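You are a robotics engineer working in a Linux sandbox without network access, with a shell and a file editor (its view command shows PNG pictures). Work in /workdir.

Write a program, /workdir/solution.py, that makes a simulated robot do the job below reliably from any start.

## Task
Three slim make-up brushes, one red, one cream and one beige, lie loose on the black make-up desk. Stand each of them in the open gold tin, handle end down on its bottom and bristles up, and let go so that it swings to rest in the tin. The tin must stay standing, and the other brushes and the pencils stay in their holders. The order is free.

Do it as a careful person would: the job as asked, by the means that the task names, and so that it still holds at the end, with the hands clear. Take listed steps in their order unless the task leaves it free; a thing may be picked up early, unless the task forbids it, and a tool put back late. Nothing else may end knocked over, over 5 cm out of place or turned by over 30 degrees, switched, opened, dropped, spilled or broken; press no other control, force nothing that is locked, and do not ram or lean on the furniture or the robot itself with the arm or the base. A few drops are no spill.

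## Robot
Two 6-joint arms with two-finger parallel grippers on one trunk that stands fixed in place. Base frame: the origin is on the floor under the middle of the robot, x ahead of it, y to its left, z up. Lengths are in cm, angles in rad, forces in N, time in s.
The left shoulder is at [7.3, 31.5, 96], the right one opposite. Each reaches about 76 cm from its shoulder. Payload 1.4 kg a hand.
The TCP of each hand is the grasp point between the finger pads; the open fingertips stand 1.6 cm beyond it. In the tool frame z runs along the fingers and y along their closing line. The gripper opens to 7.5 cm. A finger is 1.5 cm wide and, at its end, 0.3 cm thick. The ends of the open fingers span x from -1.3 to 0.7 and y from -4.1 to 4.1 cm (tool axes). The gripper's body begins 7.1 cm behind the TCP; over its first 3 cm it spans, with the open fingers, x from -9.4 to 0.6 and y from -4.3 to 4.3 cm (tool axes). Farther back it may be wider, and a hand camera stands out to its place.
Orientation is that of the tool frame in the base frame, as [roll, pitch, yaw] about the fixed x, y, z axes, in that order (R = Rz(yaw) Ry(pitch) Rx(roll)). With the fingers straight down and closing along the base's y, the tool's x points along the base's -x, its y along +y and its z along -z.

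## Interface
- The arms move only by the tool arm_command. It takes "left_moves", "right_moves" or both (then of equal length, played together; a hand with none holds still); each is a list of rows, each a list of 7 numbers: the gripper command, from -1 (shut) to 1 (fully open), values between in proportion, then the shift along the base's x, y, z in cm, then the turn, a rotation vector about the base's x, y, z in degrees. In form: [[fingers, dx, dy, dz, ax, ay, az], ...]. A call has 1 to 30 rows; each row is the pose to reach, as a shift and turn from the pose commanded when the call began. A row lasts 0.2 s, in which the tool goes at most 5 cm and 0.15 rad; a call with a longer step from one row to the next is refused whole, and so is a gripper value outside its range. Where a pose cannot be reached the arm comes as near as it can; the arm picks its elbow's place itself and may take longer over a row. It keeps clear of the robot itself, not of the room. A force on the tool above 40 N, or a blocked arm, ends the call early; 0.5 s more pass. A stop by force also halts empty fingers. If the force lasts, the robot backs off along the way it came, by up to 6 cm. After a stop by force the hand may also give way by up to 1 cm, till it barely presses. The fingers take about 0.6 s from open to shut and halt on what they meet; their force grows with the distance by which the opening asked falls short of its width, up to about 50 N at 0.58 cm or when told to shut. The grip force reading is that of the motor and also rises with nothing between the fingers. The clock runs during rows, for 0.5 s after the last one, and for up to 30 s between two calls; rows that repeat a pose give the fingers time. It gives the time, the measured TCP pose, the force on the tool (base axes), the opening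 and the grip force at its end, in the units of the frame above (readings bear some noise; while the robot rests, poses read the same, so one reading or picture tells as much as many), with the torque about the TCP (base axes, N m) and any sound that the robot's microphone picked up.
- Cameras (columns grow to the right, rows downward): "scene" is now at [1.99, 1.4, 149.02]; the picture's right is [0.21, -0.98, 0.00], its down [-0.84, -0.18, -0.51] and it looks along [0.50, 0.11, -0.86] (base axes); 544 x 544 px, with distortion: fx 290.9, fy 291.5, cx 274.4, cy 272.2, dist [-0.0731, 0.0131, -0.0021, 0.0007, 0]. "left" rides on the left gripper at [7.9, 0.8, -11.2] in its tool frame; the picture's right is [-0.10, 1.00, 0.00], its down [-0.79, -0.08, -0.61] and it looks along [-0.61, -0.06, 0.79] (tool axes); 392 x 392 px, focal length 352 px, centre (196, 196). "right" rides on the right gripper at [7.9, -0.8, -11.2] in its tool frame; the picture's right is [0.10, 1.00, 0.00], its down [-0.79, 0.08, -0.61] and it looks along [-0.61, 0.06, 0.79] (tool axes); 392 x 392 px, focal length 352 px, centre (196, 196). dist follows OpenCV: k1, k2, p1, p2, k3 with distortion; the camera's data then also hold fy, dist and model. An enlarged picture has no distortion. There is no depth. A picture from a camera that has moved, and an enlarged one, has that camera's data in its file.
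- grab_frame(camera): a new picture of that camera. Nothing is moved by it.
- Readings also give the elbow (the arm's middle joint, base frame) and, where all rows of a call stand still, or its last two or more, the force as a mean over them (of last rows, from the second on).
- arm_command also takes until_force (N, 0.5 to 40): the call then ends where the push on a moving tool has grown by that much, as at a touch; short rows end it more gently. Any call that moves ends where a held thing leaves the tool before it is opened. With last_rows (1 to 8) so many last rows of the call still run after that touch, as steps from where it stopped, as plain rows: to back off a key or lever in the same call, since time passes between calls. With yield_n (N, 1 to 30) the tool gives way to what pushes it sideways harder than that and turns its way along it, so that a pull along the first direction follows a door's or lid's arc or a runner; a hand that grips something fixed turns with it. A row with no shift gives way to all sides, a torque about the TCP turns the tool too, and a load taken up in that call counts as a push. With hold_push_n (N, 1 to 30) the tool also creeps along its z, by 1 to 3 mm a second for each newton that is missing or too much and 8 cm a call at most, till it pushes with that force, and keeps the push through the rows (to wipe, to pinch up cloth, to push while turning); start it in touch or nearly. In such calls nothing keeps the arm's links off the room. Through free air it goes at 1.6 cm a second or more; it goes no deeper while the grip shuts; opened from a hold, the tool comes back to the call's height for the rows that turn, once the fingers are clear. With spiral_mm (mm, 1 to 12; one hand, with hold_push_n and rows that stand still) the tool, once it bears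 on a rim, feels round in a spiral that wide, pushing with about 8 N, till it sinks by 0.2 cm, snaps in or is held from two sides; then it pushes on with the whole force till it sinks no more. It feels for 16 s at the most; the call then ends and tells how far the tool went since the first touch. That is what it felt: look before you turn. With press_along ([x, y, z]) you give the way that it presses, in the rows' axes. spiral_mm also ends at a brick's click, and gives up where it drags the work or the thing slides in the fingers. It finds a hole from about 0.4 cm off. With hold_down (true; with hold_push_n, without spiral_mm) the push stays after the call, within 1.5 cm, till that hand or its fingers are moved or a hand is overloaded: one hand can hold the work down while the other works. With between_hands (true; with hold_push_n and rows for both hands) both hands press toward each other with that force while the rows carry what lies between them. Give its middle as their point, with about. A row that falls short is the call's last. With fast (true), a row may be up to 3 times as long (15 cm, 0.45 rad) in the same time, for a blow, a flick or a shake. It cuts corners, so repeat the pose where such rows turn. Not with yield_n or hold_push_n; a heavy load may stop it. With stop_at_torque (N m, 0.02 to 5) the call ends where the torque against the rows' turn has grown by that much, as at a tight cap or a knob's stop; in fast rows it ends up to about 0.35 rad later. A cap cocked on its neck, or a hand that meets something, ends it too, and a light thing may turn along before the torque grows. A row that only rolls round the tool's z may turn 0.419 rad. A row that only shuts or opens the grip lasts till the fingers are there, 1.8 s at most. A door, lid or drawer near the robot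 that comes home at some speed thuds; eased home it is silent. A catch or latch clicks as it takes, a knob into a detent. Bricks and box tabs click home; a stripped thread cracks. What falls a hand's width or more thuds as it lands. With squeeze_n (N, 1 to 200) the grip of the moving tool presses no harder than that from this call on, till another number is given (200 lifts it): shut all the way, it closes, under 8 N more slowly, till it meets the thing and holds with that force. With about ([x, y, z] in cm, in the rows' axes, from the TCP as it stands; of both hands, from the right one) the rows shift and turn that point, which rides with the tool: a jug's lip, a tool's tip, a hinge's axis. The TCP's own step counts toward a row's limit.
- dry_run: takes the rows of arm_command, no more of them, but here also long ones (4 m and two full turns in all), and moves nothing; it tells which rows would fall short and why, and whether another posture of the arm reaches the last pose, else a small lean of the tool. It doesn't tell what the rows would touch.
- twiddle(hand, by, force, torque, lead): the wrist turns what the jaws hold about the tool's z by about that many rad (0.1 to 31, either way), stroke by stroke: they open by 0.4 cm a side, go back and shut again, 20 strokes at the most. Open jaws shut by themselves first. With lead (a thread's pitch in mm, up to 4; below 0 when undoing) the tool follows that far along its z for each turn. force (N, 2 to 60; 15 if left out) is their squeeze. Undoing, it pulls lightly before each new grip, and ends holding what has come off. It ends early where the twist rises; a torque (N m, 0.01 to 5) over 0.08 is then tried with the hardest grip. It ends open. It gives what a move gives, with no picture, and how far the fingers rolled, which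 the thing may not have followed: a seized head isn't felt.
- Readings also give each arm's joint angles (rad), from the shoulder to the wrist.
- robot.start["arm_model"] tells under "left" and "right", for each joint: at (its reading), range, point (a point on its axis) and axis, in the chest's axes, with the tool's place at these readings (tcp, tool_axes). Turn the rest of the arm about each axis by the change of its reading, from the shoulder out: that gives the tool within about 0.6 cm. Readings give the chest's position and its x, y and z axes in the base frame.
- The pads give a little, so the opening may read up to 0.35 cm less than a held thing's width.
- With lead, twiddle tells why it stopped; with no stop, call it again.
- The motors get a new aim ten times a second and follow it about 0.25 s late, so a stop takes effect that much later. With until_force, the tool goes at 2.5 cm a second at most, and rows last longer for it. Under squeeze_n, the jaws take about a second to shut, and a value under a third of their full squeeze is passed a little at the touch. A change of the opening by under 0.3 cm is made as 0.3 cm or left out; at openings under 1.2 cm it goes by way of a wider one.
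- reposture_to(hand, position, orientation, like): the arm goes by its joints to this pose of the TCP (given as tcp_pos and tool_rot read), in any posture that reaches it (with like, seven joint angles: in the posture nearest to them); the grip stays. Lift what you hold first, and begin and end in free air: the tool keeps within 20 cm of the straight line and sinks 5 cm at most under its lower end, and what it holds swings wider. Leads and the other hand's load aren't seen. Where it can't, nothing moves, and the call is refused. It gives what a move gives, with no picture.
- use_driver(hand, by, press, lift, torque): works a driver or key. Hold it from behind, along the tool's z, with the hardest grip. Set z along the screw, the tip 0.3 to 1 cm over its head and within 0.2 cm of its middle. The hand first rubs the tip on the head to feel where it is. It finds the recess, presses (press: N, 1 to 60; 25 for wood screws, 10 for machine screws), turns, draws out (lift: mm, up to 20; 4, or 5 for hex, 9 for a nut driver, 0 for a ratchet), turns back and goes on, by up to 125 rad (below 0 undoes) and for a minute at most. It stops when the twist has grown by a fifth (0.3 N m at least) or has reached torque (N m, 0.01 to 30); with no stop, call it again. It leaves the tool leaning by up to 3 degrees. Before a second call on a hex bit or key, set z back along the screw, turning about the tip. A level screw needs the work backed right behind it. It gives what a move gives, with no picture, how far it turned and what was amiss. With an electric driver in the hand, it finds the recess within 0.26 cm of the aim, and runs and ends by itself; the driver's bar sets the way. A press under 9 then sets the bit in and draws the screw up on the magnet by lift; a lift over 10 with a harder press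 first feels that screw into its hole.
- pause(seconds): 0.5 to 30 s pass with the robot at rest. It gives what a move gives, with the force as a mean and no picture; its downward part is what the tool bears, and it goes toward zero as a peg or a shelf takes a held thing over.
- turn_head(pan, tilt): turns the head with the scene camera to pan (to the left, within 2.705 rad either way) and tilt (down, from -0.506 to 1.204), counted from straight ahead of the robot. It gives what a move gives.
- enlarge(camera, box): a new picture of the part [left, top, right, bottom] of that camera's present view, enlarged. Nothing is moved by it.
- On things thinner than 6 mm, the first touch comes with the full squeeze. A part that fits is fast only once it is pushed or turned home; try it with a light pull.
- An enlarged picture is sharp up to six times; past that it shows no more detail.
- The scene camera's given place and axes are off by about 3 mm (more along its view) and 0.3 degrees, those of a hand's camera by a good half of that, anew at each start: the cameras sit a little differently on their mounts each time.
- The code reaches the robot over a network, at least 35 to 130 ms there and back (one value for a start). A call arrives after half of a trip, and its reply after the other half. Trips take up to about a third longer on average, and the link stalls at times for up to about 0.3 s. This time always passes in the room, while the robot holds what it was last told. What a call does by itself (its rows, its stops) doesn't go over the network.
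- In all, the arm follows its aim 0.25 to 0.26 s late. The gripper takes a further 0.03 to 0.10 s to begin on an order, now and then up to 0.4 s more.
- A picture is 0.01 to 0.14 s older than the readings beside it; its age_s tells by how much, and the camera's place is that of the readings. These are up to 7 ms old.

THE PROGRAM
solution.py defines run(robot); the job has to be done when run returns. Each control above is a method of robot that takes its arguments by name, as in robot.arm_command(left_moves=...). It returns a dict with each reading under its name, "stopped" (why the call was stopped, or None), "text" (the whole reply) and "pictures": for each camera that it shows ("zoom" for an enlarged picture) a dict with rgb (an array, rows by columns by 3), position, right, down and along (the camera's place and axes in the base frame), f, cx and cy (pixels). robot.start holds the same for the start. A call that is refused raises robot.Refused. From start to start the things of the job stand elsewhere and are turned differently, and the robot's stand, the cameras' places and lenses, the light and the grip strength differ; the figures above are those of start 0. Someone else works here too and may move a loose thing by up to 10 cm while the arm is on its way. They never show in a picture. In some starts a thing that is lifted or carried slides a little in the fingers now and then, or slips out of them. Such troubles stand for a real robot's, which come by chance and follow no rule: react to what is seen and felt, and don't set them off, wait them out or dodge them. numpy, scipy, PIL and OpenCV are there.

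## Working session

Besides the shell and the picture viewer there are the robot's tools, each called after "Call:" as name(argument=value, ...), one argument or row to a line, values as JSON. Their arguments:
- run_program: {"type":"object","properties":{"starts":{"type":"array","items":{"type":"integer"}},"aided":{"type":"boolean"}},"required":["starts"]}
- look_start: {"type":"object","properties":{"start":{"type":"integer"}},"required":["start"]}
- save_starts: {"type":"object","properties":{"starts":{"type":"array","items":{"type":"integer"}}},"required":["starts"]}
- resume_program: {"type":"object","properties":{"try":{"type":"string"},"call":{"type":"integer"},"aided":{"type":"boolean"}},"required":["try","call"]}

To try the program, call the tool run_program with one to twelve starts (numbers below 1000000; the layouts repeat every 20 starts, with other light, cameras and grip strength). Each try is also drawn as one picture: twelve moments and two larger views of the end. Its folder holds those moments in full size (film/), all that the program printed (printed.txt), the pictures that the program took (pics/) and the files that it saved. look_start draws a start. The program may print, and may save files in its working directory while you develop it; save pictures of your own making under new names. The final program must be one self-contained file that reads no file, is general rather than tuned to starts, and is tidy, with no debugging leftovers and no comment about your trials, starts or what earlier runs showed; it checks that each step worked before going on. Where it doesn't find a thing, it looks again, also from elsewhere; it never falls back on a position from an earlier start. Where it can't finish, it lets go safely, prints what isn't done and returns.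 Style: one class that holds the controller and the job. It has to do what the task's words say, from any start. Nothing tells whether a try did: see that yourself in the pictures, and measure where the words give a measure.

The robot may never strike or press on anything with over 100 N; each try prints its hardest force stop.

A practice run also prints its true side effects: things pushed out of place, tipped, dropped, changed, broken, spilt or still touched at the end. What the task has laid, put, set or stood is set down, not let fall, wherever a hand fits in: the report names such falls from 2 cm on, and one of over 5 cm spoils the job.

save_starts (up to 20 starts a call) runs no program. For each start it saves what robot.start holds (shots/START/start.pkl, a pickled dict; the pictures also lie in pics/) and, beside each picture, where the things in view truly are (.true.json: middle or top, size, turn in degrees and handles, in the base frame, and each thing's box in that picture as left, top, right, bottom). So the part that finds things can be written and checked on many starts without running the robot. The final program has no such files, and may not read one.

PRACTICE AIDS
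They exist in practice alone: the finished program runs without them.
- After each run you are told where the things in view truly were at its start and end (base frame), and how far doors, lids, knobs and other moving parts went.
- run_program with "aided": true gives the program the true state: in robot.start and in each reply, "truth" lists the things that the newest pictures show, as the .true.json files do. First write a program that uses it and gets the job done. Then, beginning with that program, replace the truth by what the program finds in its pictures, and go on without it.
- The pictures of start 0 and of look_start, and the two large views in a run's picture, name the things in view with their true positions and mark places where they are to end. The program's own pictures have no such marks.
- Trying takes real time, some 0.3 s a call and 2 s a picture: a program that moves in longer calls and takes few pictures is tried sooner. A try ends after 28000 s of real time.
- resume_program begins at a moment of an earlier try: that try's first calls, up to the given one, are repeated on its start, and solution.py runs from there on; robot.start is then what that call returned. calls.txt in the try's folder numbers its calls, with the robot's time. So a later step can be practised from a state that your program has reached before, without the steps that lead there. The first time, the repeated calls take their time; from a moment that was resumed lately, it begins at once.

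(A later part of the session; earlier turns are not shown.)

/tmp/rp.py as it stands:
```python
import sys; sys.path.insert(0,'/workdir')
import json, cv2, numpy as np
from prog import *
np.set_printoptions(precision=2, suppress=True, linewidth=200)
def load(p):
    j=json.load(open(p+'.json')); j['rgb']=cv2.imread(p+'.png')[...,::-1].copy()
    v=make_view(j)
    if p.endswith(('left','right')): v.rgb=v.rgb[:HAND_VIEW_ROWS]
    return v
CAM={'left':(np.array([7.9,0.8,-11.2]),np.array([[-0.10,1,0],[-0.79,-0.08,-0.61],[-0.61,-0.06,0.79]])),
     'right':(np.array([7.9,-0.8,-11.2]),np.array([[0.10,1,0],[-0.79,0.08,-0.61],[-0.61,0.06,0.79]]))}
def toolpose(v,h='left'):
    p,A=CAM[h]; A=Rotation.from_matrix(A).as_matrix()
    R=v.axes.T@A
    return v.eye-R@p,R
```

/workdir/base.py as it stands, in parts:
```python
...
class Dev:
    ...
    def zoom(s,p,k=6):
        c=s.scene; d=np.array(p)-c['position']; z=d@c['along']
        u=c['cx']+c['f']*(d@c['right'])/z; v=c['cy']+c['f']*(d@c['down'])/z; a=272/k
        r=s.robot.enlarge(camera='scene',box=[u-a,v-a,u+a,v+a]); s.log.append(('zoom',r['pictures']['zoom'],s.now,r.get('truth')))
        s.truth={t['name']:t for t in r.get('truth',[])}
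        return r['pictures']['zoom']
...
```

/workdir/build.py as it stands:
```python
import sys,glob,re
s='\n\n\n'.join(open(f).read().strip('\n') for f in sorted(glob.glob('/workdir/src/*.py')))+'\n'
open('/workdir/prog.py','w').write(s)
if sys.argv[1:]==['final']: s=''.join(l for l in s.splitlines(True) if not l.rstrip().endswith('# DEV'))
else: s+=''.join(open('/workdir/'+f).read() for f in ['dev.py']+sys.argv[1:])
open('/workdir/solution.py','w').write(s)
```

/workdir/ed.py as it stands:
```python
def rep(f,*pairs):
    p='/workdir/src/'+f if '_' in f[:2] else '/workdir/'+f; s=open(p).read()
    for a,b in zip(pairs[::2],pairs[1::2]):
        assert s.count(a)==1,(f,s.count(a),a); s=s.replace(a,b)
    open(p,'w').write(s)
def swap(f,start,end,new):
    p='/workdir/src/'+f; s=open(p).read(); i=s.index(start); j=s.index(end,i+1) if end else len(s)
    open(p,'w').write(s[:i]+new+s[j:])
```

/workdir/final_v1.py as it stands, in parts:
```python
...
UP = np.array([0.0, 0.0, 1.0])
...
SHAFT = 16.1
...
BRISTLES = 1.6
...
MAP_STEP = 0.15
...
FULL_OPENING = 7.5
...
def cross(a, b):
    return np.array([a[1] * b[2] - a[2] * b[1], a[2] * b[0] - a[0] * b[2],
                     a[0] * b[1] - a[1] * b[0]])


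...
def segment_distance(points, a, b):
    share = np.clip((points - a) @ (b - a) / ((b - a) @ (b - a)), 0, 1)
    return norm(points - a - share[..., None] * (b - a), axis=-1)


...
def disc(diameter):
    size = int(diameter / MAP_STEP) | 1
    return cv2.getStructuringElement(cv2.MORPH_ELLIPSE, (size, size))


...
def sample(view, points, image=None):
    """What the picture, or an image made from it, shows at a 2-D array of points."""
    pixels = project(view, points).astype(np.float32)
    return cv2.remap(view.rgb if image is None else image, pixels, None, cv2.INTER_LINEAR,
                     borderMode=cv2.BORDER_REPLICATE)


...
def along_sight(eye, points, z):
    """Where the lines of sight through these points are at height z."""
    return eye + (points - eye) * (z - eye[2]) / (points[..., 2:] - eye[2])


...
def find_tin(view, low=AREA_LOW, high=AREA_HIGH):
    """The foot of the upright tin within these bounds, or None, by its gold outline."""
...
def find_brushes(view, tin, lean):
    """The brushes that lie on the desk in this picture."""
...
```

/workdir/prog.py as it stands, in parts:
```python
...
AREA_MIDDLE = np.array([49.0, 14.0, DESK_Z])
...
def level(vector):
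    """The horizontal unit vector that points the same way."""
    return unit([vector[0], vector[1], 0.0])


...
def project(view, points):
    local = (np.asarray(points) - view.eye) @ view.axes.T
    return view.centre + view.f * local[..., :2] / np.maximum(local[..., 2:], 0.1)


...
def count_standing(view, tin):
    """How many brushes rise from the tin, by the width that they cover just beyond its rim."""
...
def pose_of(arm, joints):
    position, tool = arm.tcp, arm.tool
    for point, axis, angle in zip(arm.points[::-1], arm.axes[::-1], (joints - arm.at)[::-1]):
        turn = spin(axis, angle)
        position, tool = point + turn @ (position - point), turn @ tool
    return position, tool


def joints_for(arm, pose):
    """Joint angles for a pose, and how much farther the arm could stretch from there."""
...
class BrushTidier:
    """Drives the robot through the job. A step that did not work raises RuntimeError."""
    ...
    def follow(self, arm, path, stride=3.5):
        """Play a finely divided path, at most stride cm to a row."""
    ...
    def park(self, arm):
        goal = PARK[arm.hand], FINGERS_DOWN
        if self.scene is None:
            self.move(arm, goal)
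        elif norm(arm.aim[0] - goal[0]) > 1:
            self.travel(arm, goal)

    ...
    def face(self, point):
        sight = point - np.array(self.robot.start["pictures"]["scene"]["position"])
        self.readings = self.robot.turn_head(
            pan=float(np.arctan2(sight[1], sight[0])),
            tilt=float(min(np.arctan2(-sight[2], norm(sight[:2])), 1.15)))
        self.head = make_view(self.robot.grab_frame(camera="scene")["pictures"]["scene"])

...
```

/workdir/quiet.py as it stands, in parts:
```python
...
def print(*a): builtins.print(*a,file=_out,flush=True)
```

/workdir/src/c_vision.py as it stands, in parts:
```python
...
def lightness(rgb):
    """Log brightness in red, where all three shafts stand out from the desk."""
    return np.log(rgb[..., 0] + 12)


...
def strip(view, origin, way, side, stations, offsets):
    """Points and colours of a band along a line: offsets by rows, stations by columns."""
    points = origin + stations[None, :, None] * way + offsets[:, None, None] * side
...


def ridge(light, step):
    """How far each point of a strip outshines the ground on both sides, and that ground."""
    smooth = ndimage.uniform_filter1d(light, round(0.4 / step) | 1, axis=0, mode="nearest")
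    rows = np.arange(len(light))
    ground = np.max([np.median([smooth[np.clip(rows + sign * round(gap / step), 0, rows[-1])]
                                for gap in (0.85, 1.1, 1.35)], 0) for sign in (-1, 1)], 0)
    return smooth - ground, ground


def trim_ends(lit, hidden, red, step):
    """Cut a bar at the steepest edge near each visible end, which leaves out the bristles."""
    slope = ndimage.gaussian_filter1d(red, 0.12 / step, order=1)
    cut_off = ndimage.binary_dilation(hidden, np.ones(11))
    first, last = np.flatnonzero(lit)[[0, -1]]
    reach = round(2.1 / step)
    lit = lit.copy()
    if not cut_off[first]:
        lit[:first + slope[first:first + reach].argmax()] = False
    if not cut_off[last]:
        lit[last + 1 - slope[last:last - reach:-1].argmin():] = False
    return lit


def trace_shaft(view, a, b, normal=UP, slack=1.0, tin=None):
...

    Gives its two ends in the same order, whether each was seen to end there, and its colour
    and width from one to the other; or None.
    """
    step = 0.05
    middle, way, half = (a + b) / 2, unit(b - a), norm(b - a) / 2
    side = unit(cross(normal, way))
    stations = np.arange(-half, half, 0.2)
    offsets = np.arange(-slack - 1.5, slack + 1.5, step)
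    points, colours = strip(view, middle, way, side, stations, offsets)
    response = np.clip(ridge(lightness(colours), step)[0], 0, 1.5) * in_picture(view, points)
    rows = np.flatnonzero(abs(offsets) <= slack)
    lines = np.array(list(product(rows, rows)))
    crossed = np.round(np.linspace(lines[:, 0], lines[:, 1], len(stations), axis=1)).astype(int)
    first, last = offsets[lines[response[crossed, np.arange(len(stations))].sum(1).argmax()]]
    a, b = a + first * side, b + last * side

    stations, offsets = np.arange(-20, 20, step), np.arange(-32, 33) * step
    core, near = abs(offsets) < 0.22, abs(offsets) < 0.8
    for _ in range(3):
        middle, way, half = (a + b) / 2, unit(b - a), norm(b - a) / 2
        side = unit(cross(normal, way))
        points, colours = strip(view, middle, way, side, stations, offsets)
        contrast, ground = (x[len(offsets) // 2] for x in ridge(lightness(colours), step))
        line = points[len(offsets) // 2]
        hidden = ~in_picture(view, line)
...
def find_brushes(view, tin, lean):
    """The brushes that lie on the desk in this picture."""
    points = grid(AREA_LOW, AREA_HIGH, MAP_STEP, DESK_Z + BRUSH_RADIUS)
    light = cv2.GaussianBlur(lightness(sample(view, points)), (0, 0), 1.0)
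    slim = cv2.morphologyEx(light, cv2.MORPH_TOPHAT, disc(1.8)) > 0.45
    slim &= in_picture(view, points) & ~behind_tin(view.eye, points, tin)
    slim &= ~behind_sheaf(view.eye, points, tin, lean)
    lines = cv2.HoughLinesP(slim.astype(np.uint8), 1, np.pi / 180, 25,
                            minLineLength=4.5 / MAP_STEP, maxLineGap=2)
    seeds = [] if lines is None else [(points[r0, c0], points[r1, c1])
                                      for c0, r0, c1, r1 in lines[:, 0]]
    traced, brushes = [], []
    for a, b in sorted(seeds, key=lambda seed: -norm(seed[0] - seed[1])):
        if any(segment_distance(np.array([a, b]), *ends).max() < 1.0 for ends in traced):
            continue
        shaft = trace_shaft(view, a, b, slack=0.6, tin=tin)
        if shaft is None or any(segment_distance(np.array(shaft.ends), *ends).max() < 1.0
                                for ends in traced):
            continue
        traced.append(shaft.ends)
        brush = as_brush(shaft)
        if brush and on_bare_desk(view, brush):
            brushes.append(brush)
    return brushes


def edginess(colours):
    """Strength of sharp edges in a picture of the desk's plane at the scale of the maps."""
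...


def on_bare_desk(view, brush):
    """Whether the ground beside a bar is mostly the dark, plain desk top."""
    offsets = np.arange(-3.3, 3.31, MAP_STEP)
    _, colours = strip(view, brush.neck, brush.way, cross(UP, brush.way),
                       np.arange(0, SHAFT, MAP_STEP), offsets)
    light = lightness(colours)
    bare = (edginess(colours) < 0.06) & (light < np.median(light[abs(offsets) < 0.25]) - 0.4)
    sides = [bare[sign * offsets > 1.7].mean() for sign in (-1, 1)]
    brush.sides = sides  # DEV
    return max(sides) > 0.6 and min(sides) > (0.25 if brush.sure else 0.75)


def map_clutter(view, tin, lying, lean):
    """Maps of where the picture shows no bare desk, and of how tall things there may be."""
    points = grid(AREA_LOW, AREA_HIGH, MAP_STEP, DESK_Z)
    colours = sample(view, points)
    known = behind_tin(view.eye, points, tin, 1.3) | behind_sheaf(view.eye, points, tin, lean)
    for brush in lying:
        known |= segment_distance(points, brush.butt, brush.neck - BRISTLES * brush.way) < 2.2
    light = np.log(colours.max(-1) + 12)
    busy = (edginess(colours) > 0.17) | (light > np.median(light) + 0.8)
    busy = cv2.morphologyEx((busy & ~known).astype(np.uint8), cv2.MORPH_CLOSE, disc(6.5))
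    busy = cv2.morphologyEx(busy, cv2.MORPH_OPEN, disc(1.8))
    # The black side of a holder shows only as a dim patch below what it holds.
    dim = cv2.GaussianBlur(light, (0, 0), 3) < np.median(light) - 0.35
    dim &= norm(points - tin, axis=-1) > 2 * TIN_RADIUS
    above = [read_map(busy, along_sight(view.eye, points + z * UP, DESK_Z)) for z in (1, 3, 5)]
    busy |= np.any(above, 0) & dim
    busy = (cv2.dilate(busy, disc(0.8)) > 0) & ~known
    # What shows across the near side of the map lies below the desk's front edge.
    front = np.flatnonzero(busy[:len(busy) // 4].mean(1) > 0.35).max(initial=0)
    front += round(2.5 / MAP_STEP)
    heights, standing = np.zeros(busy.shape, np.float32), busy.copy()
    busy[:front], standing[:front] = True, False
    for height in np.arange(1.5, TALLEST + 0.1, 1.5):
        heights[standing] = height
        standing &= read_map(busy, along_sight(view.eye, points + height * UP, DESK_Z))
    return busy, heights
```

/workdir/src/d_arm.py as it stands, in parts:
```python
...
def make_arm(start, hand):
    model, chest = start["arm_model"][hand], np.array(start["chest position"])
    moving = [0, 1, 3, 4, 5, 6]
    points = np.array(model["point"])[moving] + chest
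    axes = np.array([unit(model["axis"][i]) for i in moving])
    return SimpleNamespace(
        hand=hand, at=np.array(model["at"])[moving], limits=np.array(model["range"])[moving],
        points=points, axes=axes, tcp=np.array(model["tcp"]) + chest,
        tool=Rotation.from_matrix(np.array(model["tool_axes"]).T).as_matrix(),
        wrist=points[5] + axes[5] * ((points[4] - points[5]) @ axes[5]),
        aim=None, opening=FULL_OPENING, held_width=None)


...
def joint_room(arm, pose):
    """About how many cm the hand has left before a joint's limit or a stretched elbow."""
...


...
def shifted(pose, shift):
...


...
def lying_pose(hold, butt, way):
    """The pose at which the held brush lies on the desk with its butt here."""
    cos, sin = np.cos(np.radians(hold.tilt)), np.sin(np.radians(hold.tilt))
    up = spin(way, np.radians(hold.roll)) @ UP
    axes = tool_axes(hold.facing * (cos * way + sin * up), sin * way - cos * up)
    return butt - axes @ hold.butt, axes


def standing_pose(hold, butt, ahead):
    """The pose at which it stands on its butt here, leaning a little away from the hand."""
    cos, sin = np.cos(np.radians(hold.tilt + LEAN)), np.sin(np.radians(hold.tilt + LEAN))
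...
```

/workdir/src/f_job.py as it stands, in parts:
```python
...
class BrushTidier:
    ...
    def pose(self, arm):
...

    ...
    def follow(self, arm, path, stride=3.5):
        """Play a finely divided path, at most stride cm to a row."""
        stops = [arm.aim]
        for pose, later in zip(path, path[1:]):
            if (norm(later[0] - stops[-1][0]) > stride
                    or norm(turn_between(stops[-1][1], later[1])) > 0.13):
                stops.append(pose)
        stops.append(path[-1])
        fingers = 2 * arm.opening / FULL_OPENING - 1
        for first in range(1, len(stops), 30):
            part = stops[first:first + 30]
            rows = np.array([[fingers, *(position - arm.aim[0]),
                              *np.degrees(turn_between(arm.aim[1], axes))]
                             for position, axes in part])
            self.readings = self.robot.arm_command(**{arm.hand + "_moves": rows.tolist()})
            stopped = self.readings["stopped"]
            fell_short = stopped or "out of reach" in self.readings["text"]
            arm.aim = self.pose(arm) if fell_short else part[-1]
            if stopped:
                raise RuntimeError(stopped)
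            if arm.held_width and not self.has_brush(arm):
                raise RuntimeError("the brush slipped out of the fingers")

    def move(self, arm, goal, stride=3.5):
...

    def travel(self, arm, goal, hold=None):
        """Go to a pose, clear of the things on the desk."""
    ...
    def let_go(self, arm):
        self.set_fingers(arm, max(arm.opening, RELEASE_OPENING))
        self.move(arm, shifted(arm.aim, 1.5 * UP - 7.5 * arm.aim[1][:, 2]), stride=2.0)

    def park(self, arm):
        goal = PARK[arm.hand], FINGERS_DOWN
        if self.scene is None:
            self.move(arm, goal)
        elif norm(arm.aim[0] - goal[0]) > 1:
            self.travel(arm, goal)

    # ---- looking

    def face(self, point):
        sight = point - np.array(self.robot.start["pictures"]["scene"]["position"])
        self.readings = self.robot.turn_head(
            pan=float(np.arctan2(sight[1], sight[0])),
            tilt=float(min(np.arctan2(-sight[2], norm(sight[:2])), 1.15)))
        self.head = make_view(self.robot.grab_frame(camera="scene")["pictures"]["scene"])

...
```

Call:
resume_program(
  try="016_start1014",
  call=12,
  aided=true,
)

```text
start 1014: the program ran to its end; ended at 15 s after 0 calls; force stops 0; side effects: none; picture: runs/020_start1014/film.png
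truly, at the start (base frame, cm): blending brush middle [51.1, 24.2, 74.5], turned 0.0 degrees; gold tin top [58.9, 32.5, 74.4], turned 70.0 degrees; brow brush middle [52.0, 4.0, 74.5], turned 0.0 degrees; eyeshadow brush middle [44.6, 13.4, 74.5], turned 0.0 degrees; foundation cap middle [44.9, -14.1, 83.0], turned 8.0 degrees; foundation bottle middle [44.9, -14.1, 78.3], turned 8.0 degrees; perfume cap middle [41.2, -19.2, 78.6], turned 20.0 degrees; perfume bottle middle [41.2, -19.2, 75.9], turned 20.0 degrees; string light button middle [6.1, 47.2, 109.2], slid to -0.0 (shut 0.0, open 0.3); face mist bottle middle [45.4, -25.6, 79.9], turned -8.0 degrees; kabuki brush middle [51.2, -21.7, 77.5], turned 0.0 degrees; powder brush middle [66.0, -0.7, 82.7], turned 2.0 degrees; powder tin middle [58.9, 32.5, 78.1], turned 70.0 degrees; blotting paper pack middle [48.4, -30.4, 74.2], turned 28.0 degrees; powder compact lid middle [44.1, -34.2, 75.4], turned to -0.0 degrees (shut 0.0, open 125.0); powder compact middle [44.1, -34.2, 74.5], turned 10.0 degrees
truly, at the end (base frame, cm): blending brush middle [51.1, 24.2, 74.5], turned 0.0 degrees; gold tin top [58.9, 32.5, 74.4], turned 70.0 degrees; brow brush middle [52.0, 4.0, 74.5], turned 0.0 degrees; eyeshadow brush middle [46.5, 21.7, 74.5], turned 0.0 degrees; powder brush middle [66.0, -0.7, 82.7], turned 2.0 degrees; foundation cap middle [44.9, -14.1, 83.0], turned 8.0 degrees; foundation bottle middle [44.9, -14.1, 78.3], turned 8.0 degrees; face mist pump middle [45.4, -25.6, 87.3], slid to -0.0 (shut 0.0, open 0.5); brow pen middle [66.5, -6.1, 81.8], turned -4.0 degrees; lash glue box middle [56.8, -15.5, 75.0], turned 5.0 degrees; buffing brush middle [70.3, -5.6, 80.3], turned 0.0 degrees;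 perfume cap middle [41.2, -19.2, 78.6], turned 20.0 degrees; brush pot middle [70.4, -3.4, 77.5], turned 2.0 degrees; perfume bottle middle [41.2, -19.2, 75.9], turned 20.0 degrees; face mist bottle middle [45.4, -25.6, 79.9], turned -8.0 degrees; powder tin middle [58.9, 32.5, 78.1], turned 70.0 degrees
truly, parts that move: string light button slides from 0 (shut) to 3 (open) mm: -0 at the start, -0 to -0 on the way, -0 at the end; powder compact lid turns from 0 (shut) to 125 (open) degrees: -0 at the start, -0 to -0 on the way, -0 at the end; eyeshadow palette lid turns from 0 (shut) to 125 (open) degrees: -0 at the start, -0 to -0 on the way, -0 at the end; face mist pump slides from 0 (shut) to 5 (open) mm: -0 at the start, -0 to -0 on the way, -0 at the end
['clock: 14.6', 'left_tcp_pos: [45.48, 6.94, 86.43]', 'left_tool_rot: [3.067, -0.238, 1.623]', 'left_contact_force: [-9.3, 8.8, -3.6]', 'left_ft_torque: [-0.34, -0.46, 0.0]', 'left_width: 3.99', 'left_gripper_force: 0.0', 'left_joint angles: [0.681, 1.08, 0.0, 0.714, 1.452, 1.798, -0.836]', 'left_elbow: [25.7, 14.12, 108.39]', 'left hand out of reach, approached as far as the arm can: row 5 (row 5: joint 4 at its end (1 is at the shoulder); short by 0.7 cm and 0.0 rad)', "left joints allow a turn about the tool's z of: [1.222, 0.0]"]
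[[-2.58309, 3.01942], [-1.53589, 2.05949], [0.0, 0.0], [0.03491, 3.05433], [-1.53589, 1.53589], [0.03491, 3.10669], [-2.05949, 2.05949]]
```

```bash
cd /workdir && cp final_v1.py solution.py; grep -h -o "hand out of reach[^']*" runs/*/out.txt | sort | uniq -c | sort -rn | head -20; grep -l "out of reach" runs/*/out.txt
```

```text
      2 hand out of reach, approached as far as the arm can: row 1 (row 1: the arm is stretched; short by 0.9 cm and 0.0 rad)
      1 hand out of reach, approached as far as the arm can: row 3 (row 3: the arm is stretched; short by 3.2 cm and 0.0 rad)
      1 hand out of reach, approached as far as the arm can: row 3 (row 3: the arm is stretched; short by 2.0 cm and 0.0 rad)
runs/005_start0/out.txt
```

```bash
cd /workdir && cat > solution.py <<'E'
def show(r):
    print(r["clock"], r["left_tcp_pos"], r["left_tool_rot"], r["left_contact_force"], r["left_ft_torque"], r["left_joint angles"], [l for l in r["text"].split("\n") if "reach" in l])
def run(robot):
    show(robot.start)
    show(robot.pause(seconds=0.5))
    show(robot.pause(seconds=1.0))
    for k in range(4):
        show(robot.arm_command(left_moves=[[0.067, 0, 0, -1, 0, 0, 0]]))
E
```

```text
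(no output)
```

Call:
resume_program(
  try="016_start1014",
  call=12,
  aided=true,
)

```text
start 1014: the program ran to its end; ended at 21 s after 6 calls; force stops 0; side effects: none; picture: runs/021_start1014/film.png
truly, at the start (base frame, cm): blending brush middle [51.1, 24.2, 74.5], turned 0.0 degrees; gold tin top [58.9, 32.5, 74.4], turned 70.0 degrees; brow brush middle [52.0, 4.0, 74.5], turned 0.0 degrees; eyeshadow brush middle [44.6, 13.4, 74.5], turned 0.0 degrees; foundation cap middle [44.9, -14.1, 83.0], turned 8.0 degrees; foundation bottle middle [44.9, -14.1, 78.3], turned 8.0 degrees; perfume cap middle [41.2, -19.2, 78.6], turned 20.0 degrees; perfume bottle middle [41.2, -19.2, 75.9], turned 20.0 degrees; string light button middle [6.1, 47.2, 109.2], slid to -0.0 (shut 0.0, open 0.3); face mist bottle middle [45.4, -25.6, 79.9], turned -8.0 degrees; kabuki brush middle [51.2, -21.7, 77.5], turned 0.0 degrees; powder brush middle [66.0, -0.7, 82.7], turned 2.0 degrees; powder tin middle [58.9, 32.5, 78.1], turned 70.0 degrees; blotting paper pack middle [48.4, -30.4, 74.2], turned 28.0 degrees; powder compact lid middle [44.1, -34.2, 75.4], turned to -0.0 degrees (shut 0.0, open 125.0); powder compact middle [44.1, -34.2, 74.5], turned 10.0 degrees
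truly, at the end (base frame, cm): blending brush middle [51.1, 24.2, 74.5], turned 0.0 degrees; gold tin top [58.9, 32.5, 74.4], turned 70.0 degrees; brow brush middle [52.0, 4.0, 74.5], turned 0.0 degrees; eyeshadow brush middle [46.5, 21.7, 74.5], turned 0.0 degrees; powder brush middle [66.0, -0.7, 82.7], turned 2.0 degrees; foundation cap middle [44.9, -14.1, 83.0], turned 8.0 degrees; foundation bottle middle [44.9, -14.1, 78.3], turned 8.0 degrees; face mist pump middle [45.4, -25.6, 87.3], slid to -0.0 (shut 0.0, open 0.5); brow pen middle [66.5, -6.1, 81.8], turned -4.0 degrees; lash glue box middle [56.8, -15.5, 75.0], turned 5.0 degrees; perfume cap middle [41.2, -19.2, 78.6], turned 20.0 degrees; perfume bottle middle [41.2, -19.2, 75.9], turned 20.0 degrees; powder tin middle [58.9, 32.5, 78.1], turned 70.0 degrees; brush pot middle [70.4, -3.4, 77.5], turned 2.0 degrees; buffing brush middle [70.3, -5.6, 80.3], turned 0.0 degrees; face mist bottle middle [45.4, -25.6, 79.9], turned -8.0 degrees
truly, parts that move: string light button slides from 0 (shut) to 3 (open) mm: -0 at the start, -0 to -0 on the way, -0 at the end; powder compact lid turns from 0 (shut) to 125 (open) degrees: -0 at the start, -0 to -0 on the way, -0 at the end; face mist pump slides from 0 (shut) to 5 (open) mm: -0 at the start, -0 to -0 on the way, -0 at the end
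14.6 [45.48, 6.94, 86.43] [3.067, -0.238, 1.623] [-9.3, 8.8, -3.6] [-0.34, -0.46, 0.0] [0.681, 1.08, 0.0, 0.714, 1.452, 1.798, -0.836] ['left hand out of reach, approached as far as the arm can: row 5 (row 5: joint 4 at its end (1 is at the shoulder); short by 0.7 cm and 0.0 rad)']
15.6 [45.48, 6.92, 86.41] [3.067, -0.238, 1.623] [-7.8, 8.1, -1.7] [-0.3, -0.44, -0.04] [0.681, 1.08, 0.0, 0.714, 1.452, 1.798, -0.836] []
17.2 [45.48, 6.92, 86.4] [3.067, -0.238, 1.623] [-7.7, 8.0, -1.3] [-0.3, -0.46, -0.05] [0.681, 1.082, 0.0, 0.712, 1.452, 1.798, -0.836] []
18.1 [44.86, 7.39, 85.46] [3.098, -0.265, 1.614] [4.6, -2.5, -0.3] [-0.07, -0.17, -0.07] [0.681, 1.093, 0.0, 0.738, 1.456, 1.798, -0.834] []
18.9 [44.33, 7.83, 84.78] [3.124, -0.286, 1.607] [0.2, 0.4, 1.0] [0.01, -0.02, -0.01] [0.681, 1.096, 0.0, 0.766, 1.457, 1.798, -0.836] []
19.7 [44.22, 7.93, 83.93] [3.128, -0.289, 1.608] [0.5, -0.6, 1.0] [0.04, 0.0, -0.07] [0.681, 1.1, 0.0, 0.794, 1.429, 1.798, -0.836] []
20.5 [44.07, 8.07, 82.72] [3.133, -0.295, 1.606] [-8.7, 7.0, 0.0] [0.0, -0.02, 0.02] [0.681, 1.105, 0.0, 0.834, 1.393, 1.798, -0.834] []
```

```bash
cd /workdir && cp final_v1.py solution.py
```

```text
(no output)
```

```bash
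cd /workdir && cat > xe.py <<'E'


# development: map the wrist's free range
def _tidy(self):
    self.face(AREA_MIDDLE); arm=self.arms[0]; self.park(arm)
    def go(q):
        q0=joints_for(arm,arm.aim)[0]
        self.follow(arm,[pose_of(arm,q0+s*(q-q0)) for s in np.linspace(0,1,61)[1:]])
        return np.array(self.readings['left_joint angles'])[[0,1,3,4,5,6]]
    for j5 in (0.8,1.1,1.35,1.57,1.8,2.05,2.35):
        row=[]
        for j6 in (-1.6,-0.83,0,0.83,1.6):
            go(np.array([0,0.14,1.55,0.9,j5,j6]))
            for j4 in (1.05,1.15,1.25,1.33,1.40,1.46,1.52):
                q=go(np.array([0,0.14,1.55,j4,j5,j6]))
                short='out of reach' in self.readings['text']
                if j4-q[3]>0.035 or short: break
            row.append('%.2f%s'%(q[3],'S' if short else '*' if j4-q[3]>0.035 else ' '))
            go(np.array([0,0.14,1.55,0.9,j5,j6]))
        builtins.print(j5,row)
BrushTidier.tidy=_tidy
E
python build.py xe.py
```

```text
(no output)
```

Call:
run_program(
  starts=[1014],
  aided=true,
)

```text
start 1014: the program ran to its end; ended at 357 s after 318 calls; force stops 0; side effects: none; picture: runs/022_start1014/film.png
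truly, at the start (base frame, cm): blending brush middle [51.1, 24.2, 74.5], turned 0.0 degrees; gold tin top [58.9, 32.5, 74.4], turned 70.0 degrees; brow brush middle [52.0, 4.0, 74.5], turned 0.0 degrees; eyeshadow brush middle [44.6, 13.4, 74.5], turned 0.0 degrees; foundation cap middle [44.9, -14.1, 83.0], turned 8.0 degrees; foundation bottle middle [44.9, -14.1, 78.3], turned 8.0 degrees; perfume cap middle [41.2, -19.2, 78.6], turned 20.0 degrees; perfume bottle middle [41.2, -19.2, 75.9], turned 20.0 degrees; string light button middle [6.1, 47.2, 109.2], slid to -0.0 (shut 0.0, open 0.3); face mist bottle middle [45.4, -25.6, 79.9], turned -8.0 degrees; kabuki brush middle [51.2, -21.7, 77.5], turned 0.0 degrees; powder brush middle [66.0, -0.7, 82.7], turned 2.0 degrees; powder tin middle [58.9, 32.5, 78.1], turned 70.0 degrees; blotting paper pack middle [48.4, -30.4, 74.2], turned 28.0 degrees; powder compact lid middle [44.1, -34.2, 75.4], turned to -0.0 degrees (shut 0.0, open 125.0); powder compact middle [44.1, -34.2, 74.5], turned 10.0 degrees
truly, at the end (base frame, cm): blending brush middle [51.1, 24.2, 74.5], turned 0.0 degrees; gold tin top [58.9, 32.5, 74.4], turned 70.0 degrees; brow brush middle [52.0, 4.0, 74.5], turned 0.0 degrees; eyeshadow brush middle [44.6, 13.4, 74.5], turned 0.0 degrees; foundation cap middle [44.9, -14.1, 83.0], turned 8.0 degrees; body balm jar lid middle [56.3, 45.4, 80.5], turned 0.0 degrees; foundation bottle middle [44.9, -14.1, 78.3], turned 8.0 degrees; perfume cap middle [41.2, -19.2, 78.6], turned 20.0 degrees; perfume bottle middle [41.2, -19.2, 75.9], turned 20.0 degrees; contour brush middle [55.6, 58.5, 82.2], turned 2.0 degrees; powder tin middle [58.9, 32.5, 78.1], turned 70.0 degrees; body balm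 jar middle [56.3, 45.4, 77.6], turned 0.0 degrees; blush brush middle [49.3, 63.2, 82.7], turned -1.0 degrees; fan brush middle [55.1, 64.2, 83.4], turned -2.0 degrees; face mist bottle middle [45.4, -25.6, 79.9], turned -8.0 degrees; braided hair piece middle [64.4, 56.9, 81.3], turned 0.0 degrees
truly, parts that move: string light button slides from 0 (shut) to 3 (open) mm: -0 at the start, -0 to -0 on the way, -0 at the end; powder compact lid turns from 0 (shut) to 125 (open) degrees: -0 at the start, -0 to -0 on the way, -0 at the end; eyeshadow palette lid turns from 0 (shut) to 125 (open) degrees: -0 at the start, -0 to -0 on the way, -0 at the end
0.8 ['1.51 ', '1.52 ', '1.52 ', '1.51 ', '1.51 ']
1.1 ['1.52 ', '1.52 ', '1.51 ', '1.52 ', '1.51 ']
1.35 ['1.52 ', '1.52 ', '1.51 ', '1.52 ', '1.51 ']
1.57 ['1.51 ', '1.52 ', '1.52 ', '1.52 ', '1.51 ']
1.8 ['1.52 ', '1.52 ', '1.51 ', '1.51 ', '1.51 ']
2.05 ['1.51 ', '1.52 ', '1.51 ', '1.52 ', '1.51 ']
2.35 ['1.51 ', '1.51 ', '1.51 ', '1.51 ', '1.51 ']
```

```bash
cd /workdir && cp final_v1.py solution.py
```

```text
(no output)
```

```bash
cd /workdir && python - <<'E'
from ed import *
rep('d_arm.py',"aim=None, opening=FULL_OPENING, held_width=None)","aim=None, adrift=False, opening=FULL_OPENING, held_width=None)",
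 "    return butt - axes @ hold.butt, axes\n\n\n\ndef lookout","    return butt - axes @ hold.butt, axes\n\n\ndef lookout")
rep('f_job.py','''            stopped = self.readings["stopped"]
            fell_short = stopped or "out of reach" in self.readings["text"]
            arm.aim = self.pose(arm) if fell_short else part[-1]
            if stopped:
                raise RuntimeError(stopped)
''','''            arm.aim, stopped = part[-1], self.readings["stopped"]
            if stopped or "out of reach" in self.readings["text"]:
                arm.aim, arm.adrift = self.pose(arm), True
                if stopped or norm(arm.aim[0] - part[-1][0]) > 2:
                    raise RuntimeError(stopped or "the hand fell short of its goal")
''',
'''        self.move(arm, shifted(arm.aim, 1.5 * UP - 7.5 * arm.aim[1][:, 2]), stride=2.0)
''','''        retreats = [shifted(arm.aim, 1.5 * UP - back * arm.aim[1][:, 2]) for back in (7.5, 5, 2.5)]
        self.move(arm, max(retreats, key=lambda pose: min(joint_room(arm, pose), 1.2)), stride=2.0)
''',
'''            self.travel(arm, goal)

    # ---- looking''','''            self.travel(arm, goal)
        if arm.adrift:
            # Once a call is cut short, the pose that rows count from is only roughly known.
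            self.readings = self.robot.reposture_to(
                hand=arm.hand, position=goal[0].tolist(),
                orientation=Rotation.from_matrix(goal[1]).as_euler("xyz").tolist(),
                like=self.readings[arm.hand + "_joint angles"])
            arm.aim, arm.adrift = goal, False

    # ---- looking''')
E
python build.py && cp final_v1.py solution.py
cat > /tmp/side.py <<'E'
exec(open('/tmp/rp.py').read())
import glob, prog
from multiprocessing import Pool
def moved(v,b,shift):
    """picture with brush b carried by shift in the desk's plane"""
    H,W=v.rgb.shape[:2]; u,w=np.meshgrid(np.arange(W),np.arange(H))
    rays=np.stack([(u-v.centre[0])/v.f,(w-v.centre[1])/v.f,np.ones_like(u,float)],-1)@v.axes
    P=along_sight(v.eye,v.eye+rays,74.5)
    tip=b.neck-BRISTLES*b.way
    old=(segment_distance(P,b.butt,tip)<1.2).astype(np.uint8)
    base=cv2.inpaint(v.rgb.astype(np.uint8),old,3,cv2.INPAINT_TELEA).astype(np.float32)
    src=sample(v,P-shift); d=segment_distance(P-shift,b.butt,tip)
    a=np.clip((0.85-d)/0.2,0,1)[...,None]
    new=np.where(d[...,None]<0.4,src,np.maximum(base,a*src+(1-a)*base))
    return SimpleNamespace(**{**vars(v),'rgb':new.astype(np.float32)})
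DS=(1.1,1.4,1.7,2.0,2.4,2.8,3.3,4.0); LS=(0,3,7)
def one(run):
    v=load(sorted(glob.glob(run+'/pics/*zoom.png'))[0][:-4]); tin=find_tin(v); B=sorted(find_brushes(v,tin,None),key=lambda b:b.neck[0])
    out=np.zeros((len(DS),len(LS),5))
    if len(B)!=3: print('base',run,len(B)); return out
    k=int(run[-1])%2; b,o=B[0],B[1+k]
    for i,d in enumerate(DS):
        for j,l in enumerate(LS):
            s=o.butt-b.butt+d*cross(UP,o.way)+l*o.way*(1 if int(run[-1])%4<2 else -1)
            F=find_brushes(moved(v,b,s),tin,None)
            hit=[any(norm(f.butt-t)<1.2 and f.sure for f in F) for t in (b.butt+s,o.butt)]
            bad=sum(all(norm(f.butt-t)>1.2 for t in [b.butt+s]+[x.butt for x in B[1:]]) and f.sure for f in F)
            out[i,j]=[all(hit),any(hit),bad,sum(not f.sure for f in F),1]
    return out
if __name__=='__main__':
    R=sum(Pool(4).map(one,sorted(glob.glob('/workdir/runs/01[56]_*'))))
    print('gap  | both any wrong unsure n  for lengthwise offsets',LS)
    for d,r in zip(DS,R): print(d,*r.astype(int))
E
time python /tmp/side.py
```

```text
gap  | both any wrong unsure n  for lengthwise offsets (0, 3, 7)
1.1 [ 0  0  0  0 20] [ 0  1  0  0 20] [ 0  1  0  0 20]
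1.4 [ 0  4  0  0 20] [ 0  2  0  0 20] [ 0  2  0  0 20]
1.7 [10 20  0  0 20] [17 20  0  0 20] [10 19  0  2 20]
2.0 [ 0  0  0  0 20] [ 3 12  0  0 20] [11 20  0  6 20]
2.4 [ 0  0  0  0 20] [ 0  0  0  0 20] [10 20  0  3 20]
2.8 [ 0  0  0  0 20] [ 0  0  0  0 20] [10 20  0  0 20]
3.3 [ 1 10  0  0 20] [13 20  0  0 20] [17 20  0  0 20]
4.0 [20 20  0  0 20] [20 20  0  0 20] [20 20  0  0 20]
real	1m53.241s
user	3m36.724s
sys	0m4.797s
```

```bash
cd /workdir && python - <<'E'
import glob,re,ast,itertools,numpy as np
rows=set(); moves=0
for f in sorted(glob.glob('runs/*/out.txt')):
    last={}
    for l in open(f):
        m=re.search(r"(\[\('.*\])$",l)
        if not m or not l.startswith('  #'): continue
        try: T=ast.literal_eval(m.group(1))
        except: continue
        L={t[0]:t[1] for t in T if t[0] in('ble','eye','bro') and t[1] and abs(t[1][2]-74.5)<0.15}
        for k,p in L.items():
            if k in last and np.hypot(p[0]-last[k][0],p[1]-last[k][1])>2: moves+=1
            last[k]=p
        for a,b in itertools.combinations(L,2):
            dx,dy=abs(L[a][0]-L[b][0]),abs(L[a][1]-L[b][1])
            if dx<4.6 and dy<16: rows.add((f[5:-8],round(dx,1),round(dy)))
print(moves,sorted(rows,key=lambda r:r[1]))
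E
python - <<'E'
import cv2,glob,numpy as np,json
exec(open('/tmp/rp.py').read())
ims=[]
for r in ('015_start1003','015_start1008'):
    Z=[z for z in sorted(glob.glob(f'/workdir/runs/{r}/pics/*zoom.png')) if json.load(open(z[:-4]+'.json'))['f']<800]
    for z in Z[:4]:
        im=cv2.imread(z)[170:340,130:430]; ims.append(im)
cv2.imwrite('/workdir/my/side.png',np.vstack([np.hstack(ims[:4]),np.hstack(ims[4:8])]))
E
```

```text
81 [('013_start61', 2.2, 6), ('008_start49', 3.9, 14), ('013_start66', 4.1, 14), ('013_start66', 4.5, 14), ('009_start41', 4.5, 10)]
```

View /workdir/my/side.png

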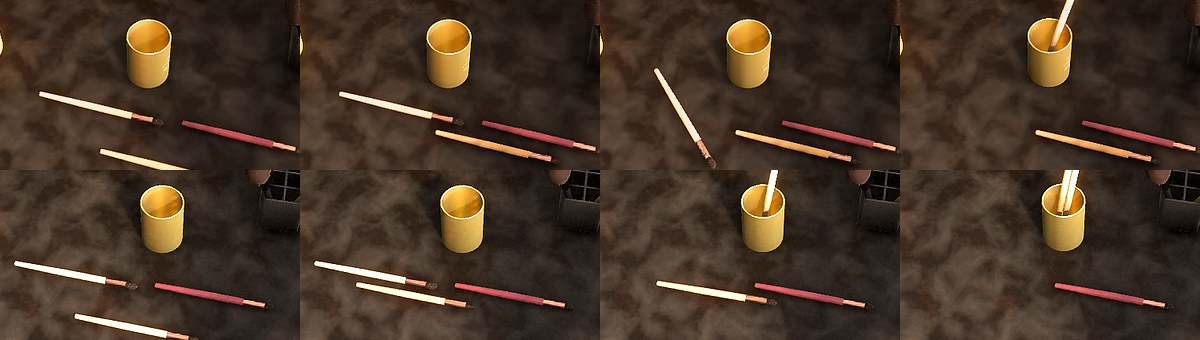

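```bash
cd /workdir && python - <<'E'
from ed import *
swap('c_vision.py','def ridge(','def trim_ends','''def ridge(light, step):
    """How far each point of a strip outshines the ground on both sides, and that ground.

    Where another bar lies close by, the ground is taken from beyond it.
    """
    smooth = ndimage.uniform_filter1d(light, round(0.4 / step) | 1, axis=0, mode="nearest")
    rows = np.arange(len(light))

    def sides(*gaps):
        return np.array([np.median([smooth[np.clip(rows + sign * round(gap / step), 0, rows[-1])]
                                    for gap in gaps], 0) for sign in (-1, 1)])

    beside, beyond = sides(0.85, 1.1, 1.35), sides(2.3)
    ground = np.maximum(np.minimum(beside, beyond + 0.2).max(0), beside.min(0))
    return smooth - ground, ground


''')
rep('c_vision.py','offsets = np.arange(-slack - 1.5, slack + 1.5, step)','offsets = np.arange(-slack - 2.5, slack + 2.5, step)',
'np.arange(-32, 33) * step','np.arange(-50, 51) * step',
'''    first, last = offsets[lines[response[crossed, np.arange(len(stations))].sum(1).argmax()]]
''','''    nearness = 1 - 0.15 * abs(offsets[lines]).mean(1)
    score = nearness * response[crossed, np.arange(len(stations))].sum(1)
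    first, last = offsets[lines[score.argmax()]]
''',
'disc(1.8)) > 0.45','disc(2.8)) > 0.45',
'''        if brush and on_bare_desk(view, brush):
            brushes.append(brush)
    return brushes
''','''        if brush:
            brushes.append(brush)
    return [brush for brush in brushes if on_bare_desk(view, brush, brushes)]
''')
swap('c_vision.py','def on_bare_desk','def map_clutter','''def brush_gaps(points, brushes):
    """Distances of points from the nearest of these lying brushes."""
    gaps = np.full(points.shape[:-1], np.inf)
    for brush in brushes:
        tip = brush.neck - BRISTLES * brush.way
        gaps = np.minimum(gaps, segment_distance(points, brush.butt, tip))
    return gaps


def on_bare_desk(view, brush, brushes):
    """Whether the ground beside a bar, past any others, is mostly the dark, plain desk top."""
    offsets = np.arange(-48, 49) * MAP_STEP
    points, colours = strip(view, brush.neck, brush.way, cross(UP, brush.way),
                            np.arange(0, SHAFT, MAP_STEP), offsets)
    light = lightness(colours)
    bare = (edginess(colours) < 0.06) & (light < np.median(light[abs(offsets) < 0.25]) - 0.4)
    clear, sides = brush_gaps(points, brushes) > 1.7, []
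    for outward in (np.s_[48::-1], np.s_[48:]):
        nearest = clear[outward] & (clear[outward].cumsum(0) * MAP_STEP < 1.7)
        sides.append(bare[outward][nearest].sum() / max(nearest.sum(), 1))
    brush.sides = sides  # DEV
    return max(sides) > 0.6 and min(sides) > (0.25 if brush.sure else 0.75)


''')
rep('c_vision.py','''    for brush in lying:
        known |= segment_distance(points, brush.butt, brush.neck - BRISTLES * brush.way) < 2.2
''','''    known |= brush_gaps(points, lying) < 2.2
''')
E
python build.py && cp final_v1.py solution.py && nproc && time OMP_NUM_THREADS=1 OPENBLAS_NUM_THREADS=1 python /tmp/side.py
```

```text
2
gap  | both any wrong unsure n  for lengthwise offsets (0, 3, 7)
1.1 [13 13  0  0 20] [ 2 12  3  7 20] [ 1  8  8 11 20]
1.4 [20 20  1  0 20] [19 20  2  1 20] [14 20  0  0 20]
1.7 [18 20  1  1 20] [17 20  0  1 20] [11 18  2  4 20]
2.0 [20 20  2  0 20] [20 20  1  0 20] [20 20  1  0 20]
2.4 [20 20  2  0 20] [20 20  1  0 20] [20 20  1  0 20]
2.8 [20 20  0  0 20] [20 20  2  0 20] [20 20  1  0 20]
3.3 [20 20  0  0 20] [20 20  0  0 20] [20 20  0  0 20]
4.0 [20 20  1  0 20] [20 20  1  0 20] [20 20  0  0 20]
real	4m18.182s
user	8m15.206s
sys	0m5.506s
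```

```bash
cd /workdir && cat > /tmp/reg.py <<'E'
exec(open('/tmp/rp.py').read())
import glob, prog, final_v1 as old, pickle, os, time
from multiprocessing import Pool
def one(z):
    v=load(z[:-4]); tin=find_tin(v)
    if tin is None: tin=np.array([90.,0,74]); lean=None
    else: lean=level(tin-np.array([7.3,31.5,96])) if count_standing(v,tin) else None
    t=time.process_time(); N=find_brushes(v,tin,lean); t=time.process_time()-t
    O=old.find_brushes(v,tin,lean)
    d=lambda A,B:[(project(v,a.butt),project(v,a.neck),a.sure,np.round(getattr(a,'sides',0),2),a.butt,a.neck) for a in A if all(norm(a.butt-b.butt)>0.5 or a.sure!=b.sure for b in B)]
    return z,d(N,O),d(O,N),len(O),t
if __name__=='__main__':
    Z=[z for g in sys.argv[1:] for z in sorted(glob.glob(f'/workdir/runs/{g}/pics/*zoom.png')) if json.load(open(z[:-4]+'.json'))['f']<1200]
    R=Pool(2).map(one,Z); ims=[]
    print(len(Z),'pictures',sum(r[3] for r in R),'brushes; cpu',np.mean([r[4] for r in R]).round(2),max(r[4] for r in R))
    for z,n,o,_,_ in R:
        if n or o:
            im=cv2.imread(z)
            for L,c in((n,(0,255,0)),(o,(255,255,0))):
                for a,b,*_ in L: cv2.circle(im,tuple(a.astype(int)),6,c,1); cv2.line(im,tuple(a.astype(int)),tuple(b.astype(int)),c,1)
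            if len(ims)<12: print(z[14:],'new',[x[2:] for x in n],'old',[x[2:] for x in o])
            ims.append(cv2.resize(im[:400],(480,353)))
    print(len(ims),'differ')
    if ims:
        ims=(ims+[ims[0]*0]*6)[:6]; cv2.imwrite('/workdir/my/reg.png',np.vstack([np.hstack(ims[:3]),np.hstack(ims[3:])]))
E
time OMP_NUM_THREADS=1 OPENBLAS_NUM_THREADS=1 python /tmp/reg.py '01[56]_*'
```

```text
263 pictures 339 brushes; cpu 0.56 1.5290436310000004
015_start1003/pics/016_zoom.png new [(True, array([1.  , 0.98]), array([43.53, 13.52, 74.5 ]), array([43.77, -2.52, 74.5 ]))] old []
015_start1003/pics/047_zoom.png new [(True, array([0.39, 0.72]), array([24.19, 14.67, 74.5 ]), array([24.18, 30.37, 74.5 ]))] old []
015_start1003/pics/112_zoom.png new [(True, array([0.4 , 0.71]), array([24.18, 14.65, 74.5 ]), array([24.19, 30.4 , 74.5 ]))] old []
015_start1003/pics/203_zoom.png new [(True, array([0.39, 0.71]), array([24.19, 14.7 , 74.5 ]), array([24.18, 30.35, 74.5 ]))] old []
015_start1004/pics/135_zoom.png new [(True, array([0.38, 0.68]), array([24.04, 18.12, 74.5 ]), array([24.18, 33.32, 74.5 ]))] old []
015_start1008/pics/016_zoom.png new [(True, array([0.93, 0.96]), array([43.84, 25.8 , 74.5 ]), array([43.9,  9.7, 74.5]))] old []
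015_start1008/pics/144_zoom.png new [(True, array([0.71, 0.37]), array([24.21, 33.1 , 74.5 ]), array([24.16, 17.4 , 74.5 ]))] old []
016_start1015/pics/222_zoom.png new [(True, array([0.47, 0.87]), array([26.97, 19.6 , 74.5 ]), array([27.32, 34.55, 74.5 ]))] old []
016_start1016/pics/219_zoom.png new [(False, array([0.99, 0.76]), array([50.72,  7.31, 74.5 ]), array([39.23, -3.96, 74.5 ]))] old []
016_start1017/pics/111_zoom.png new [(True, array([0.35, 0.72]), array([23.76, 15.79, 74.5 ]), array([24.23, 30.73, 74.5 ]))] old []
016_start1018/pics/160_zoom.png new [(True, array([0.71, 0.39]), array([24.31, 33.55, 74.5 ]), array([24.32, 17.8 , 74.5 ]))] old []
11 differ
real	2m11.130s
user	4m7.190s
sys	0m10.015s
```

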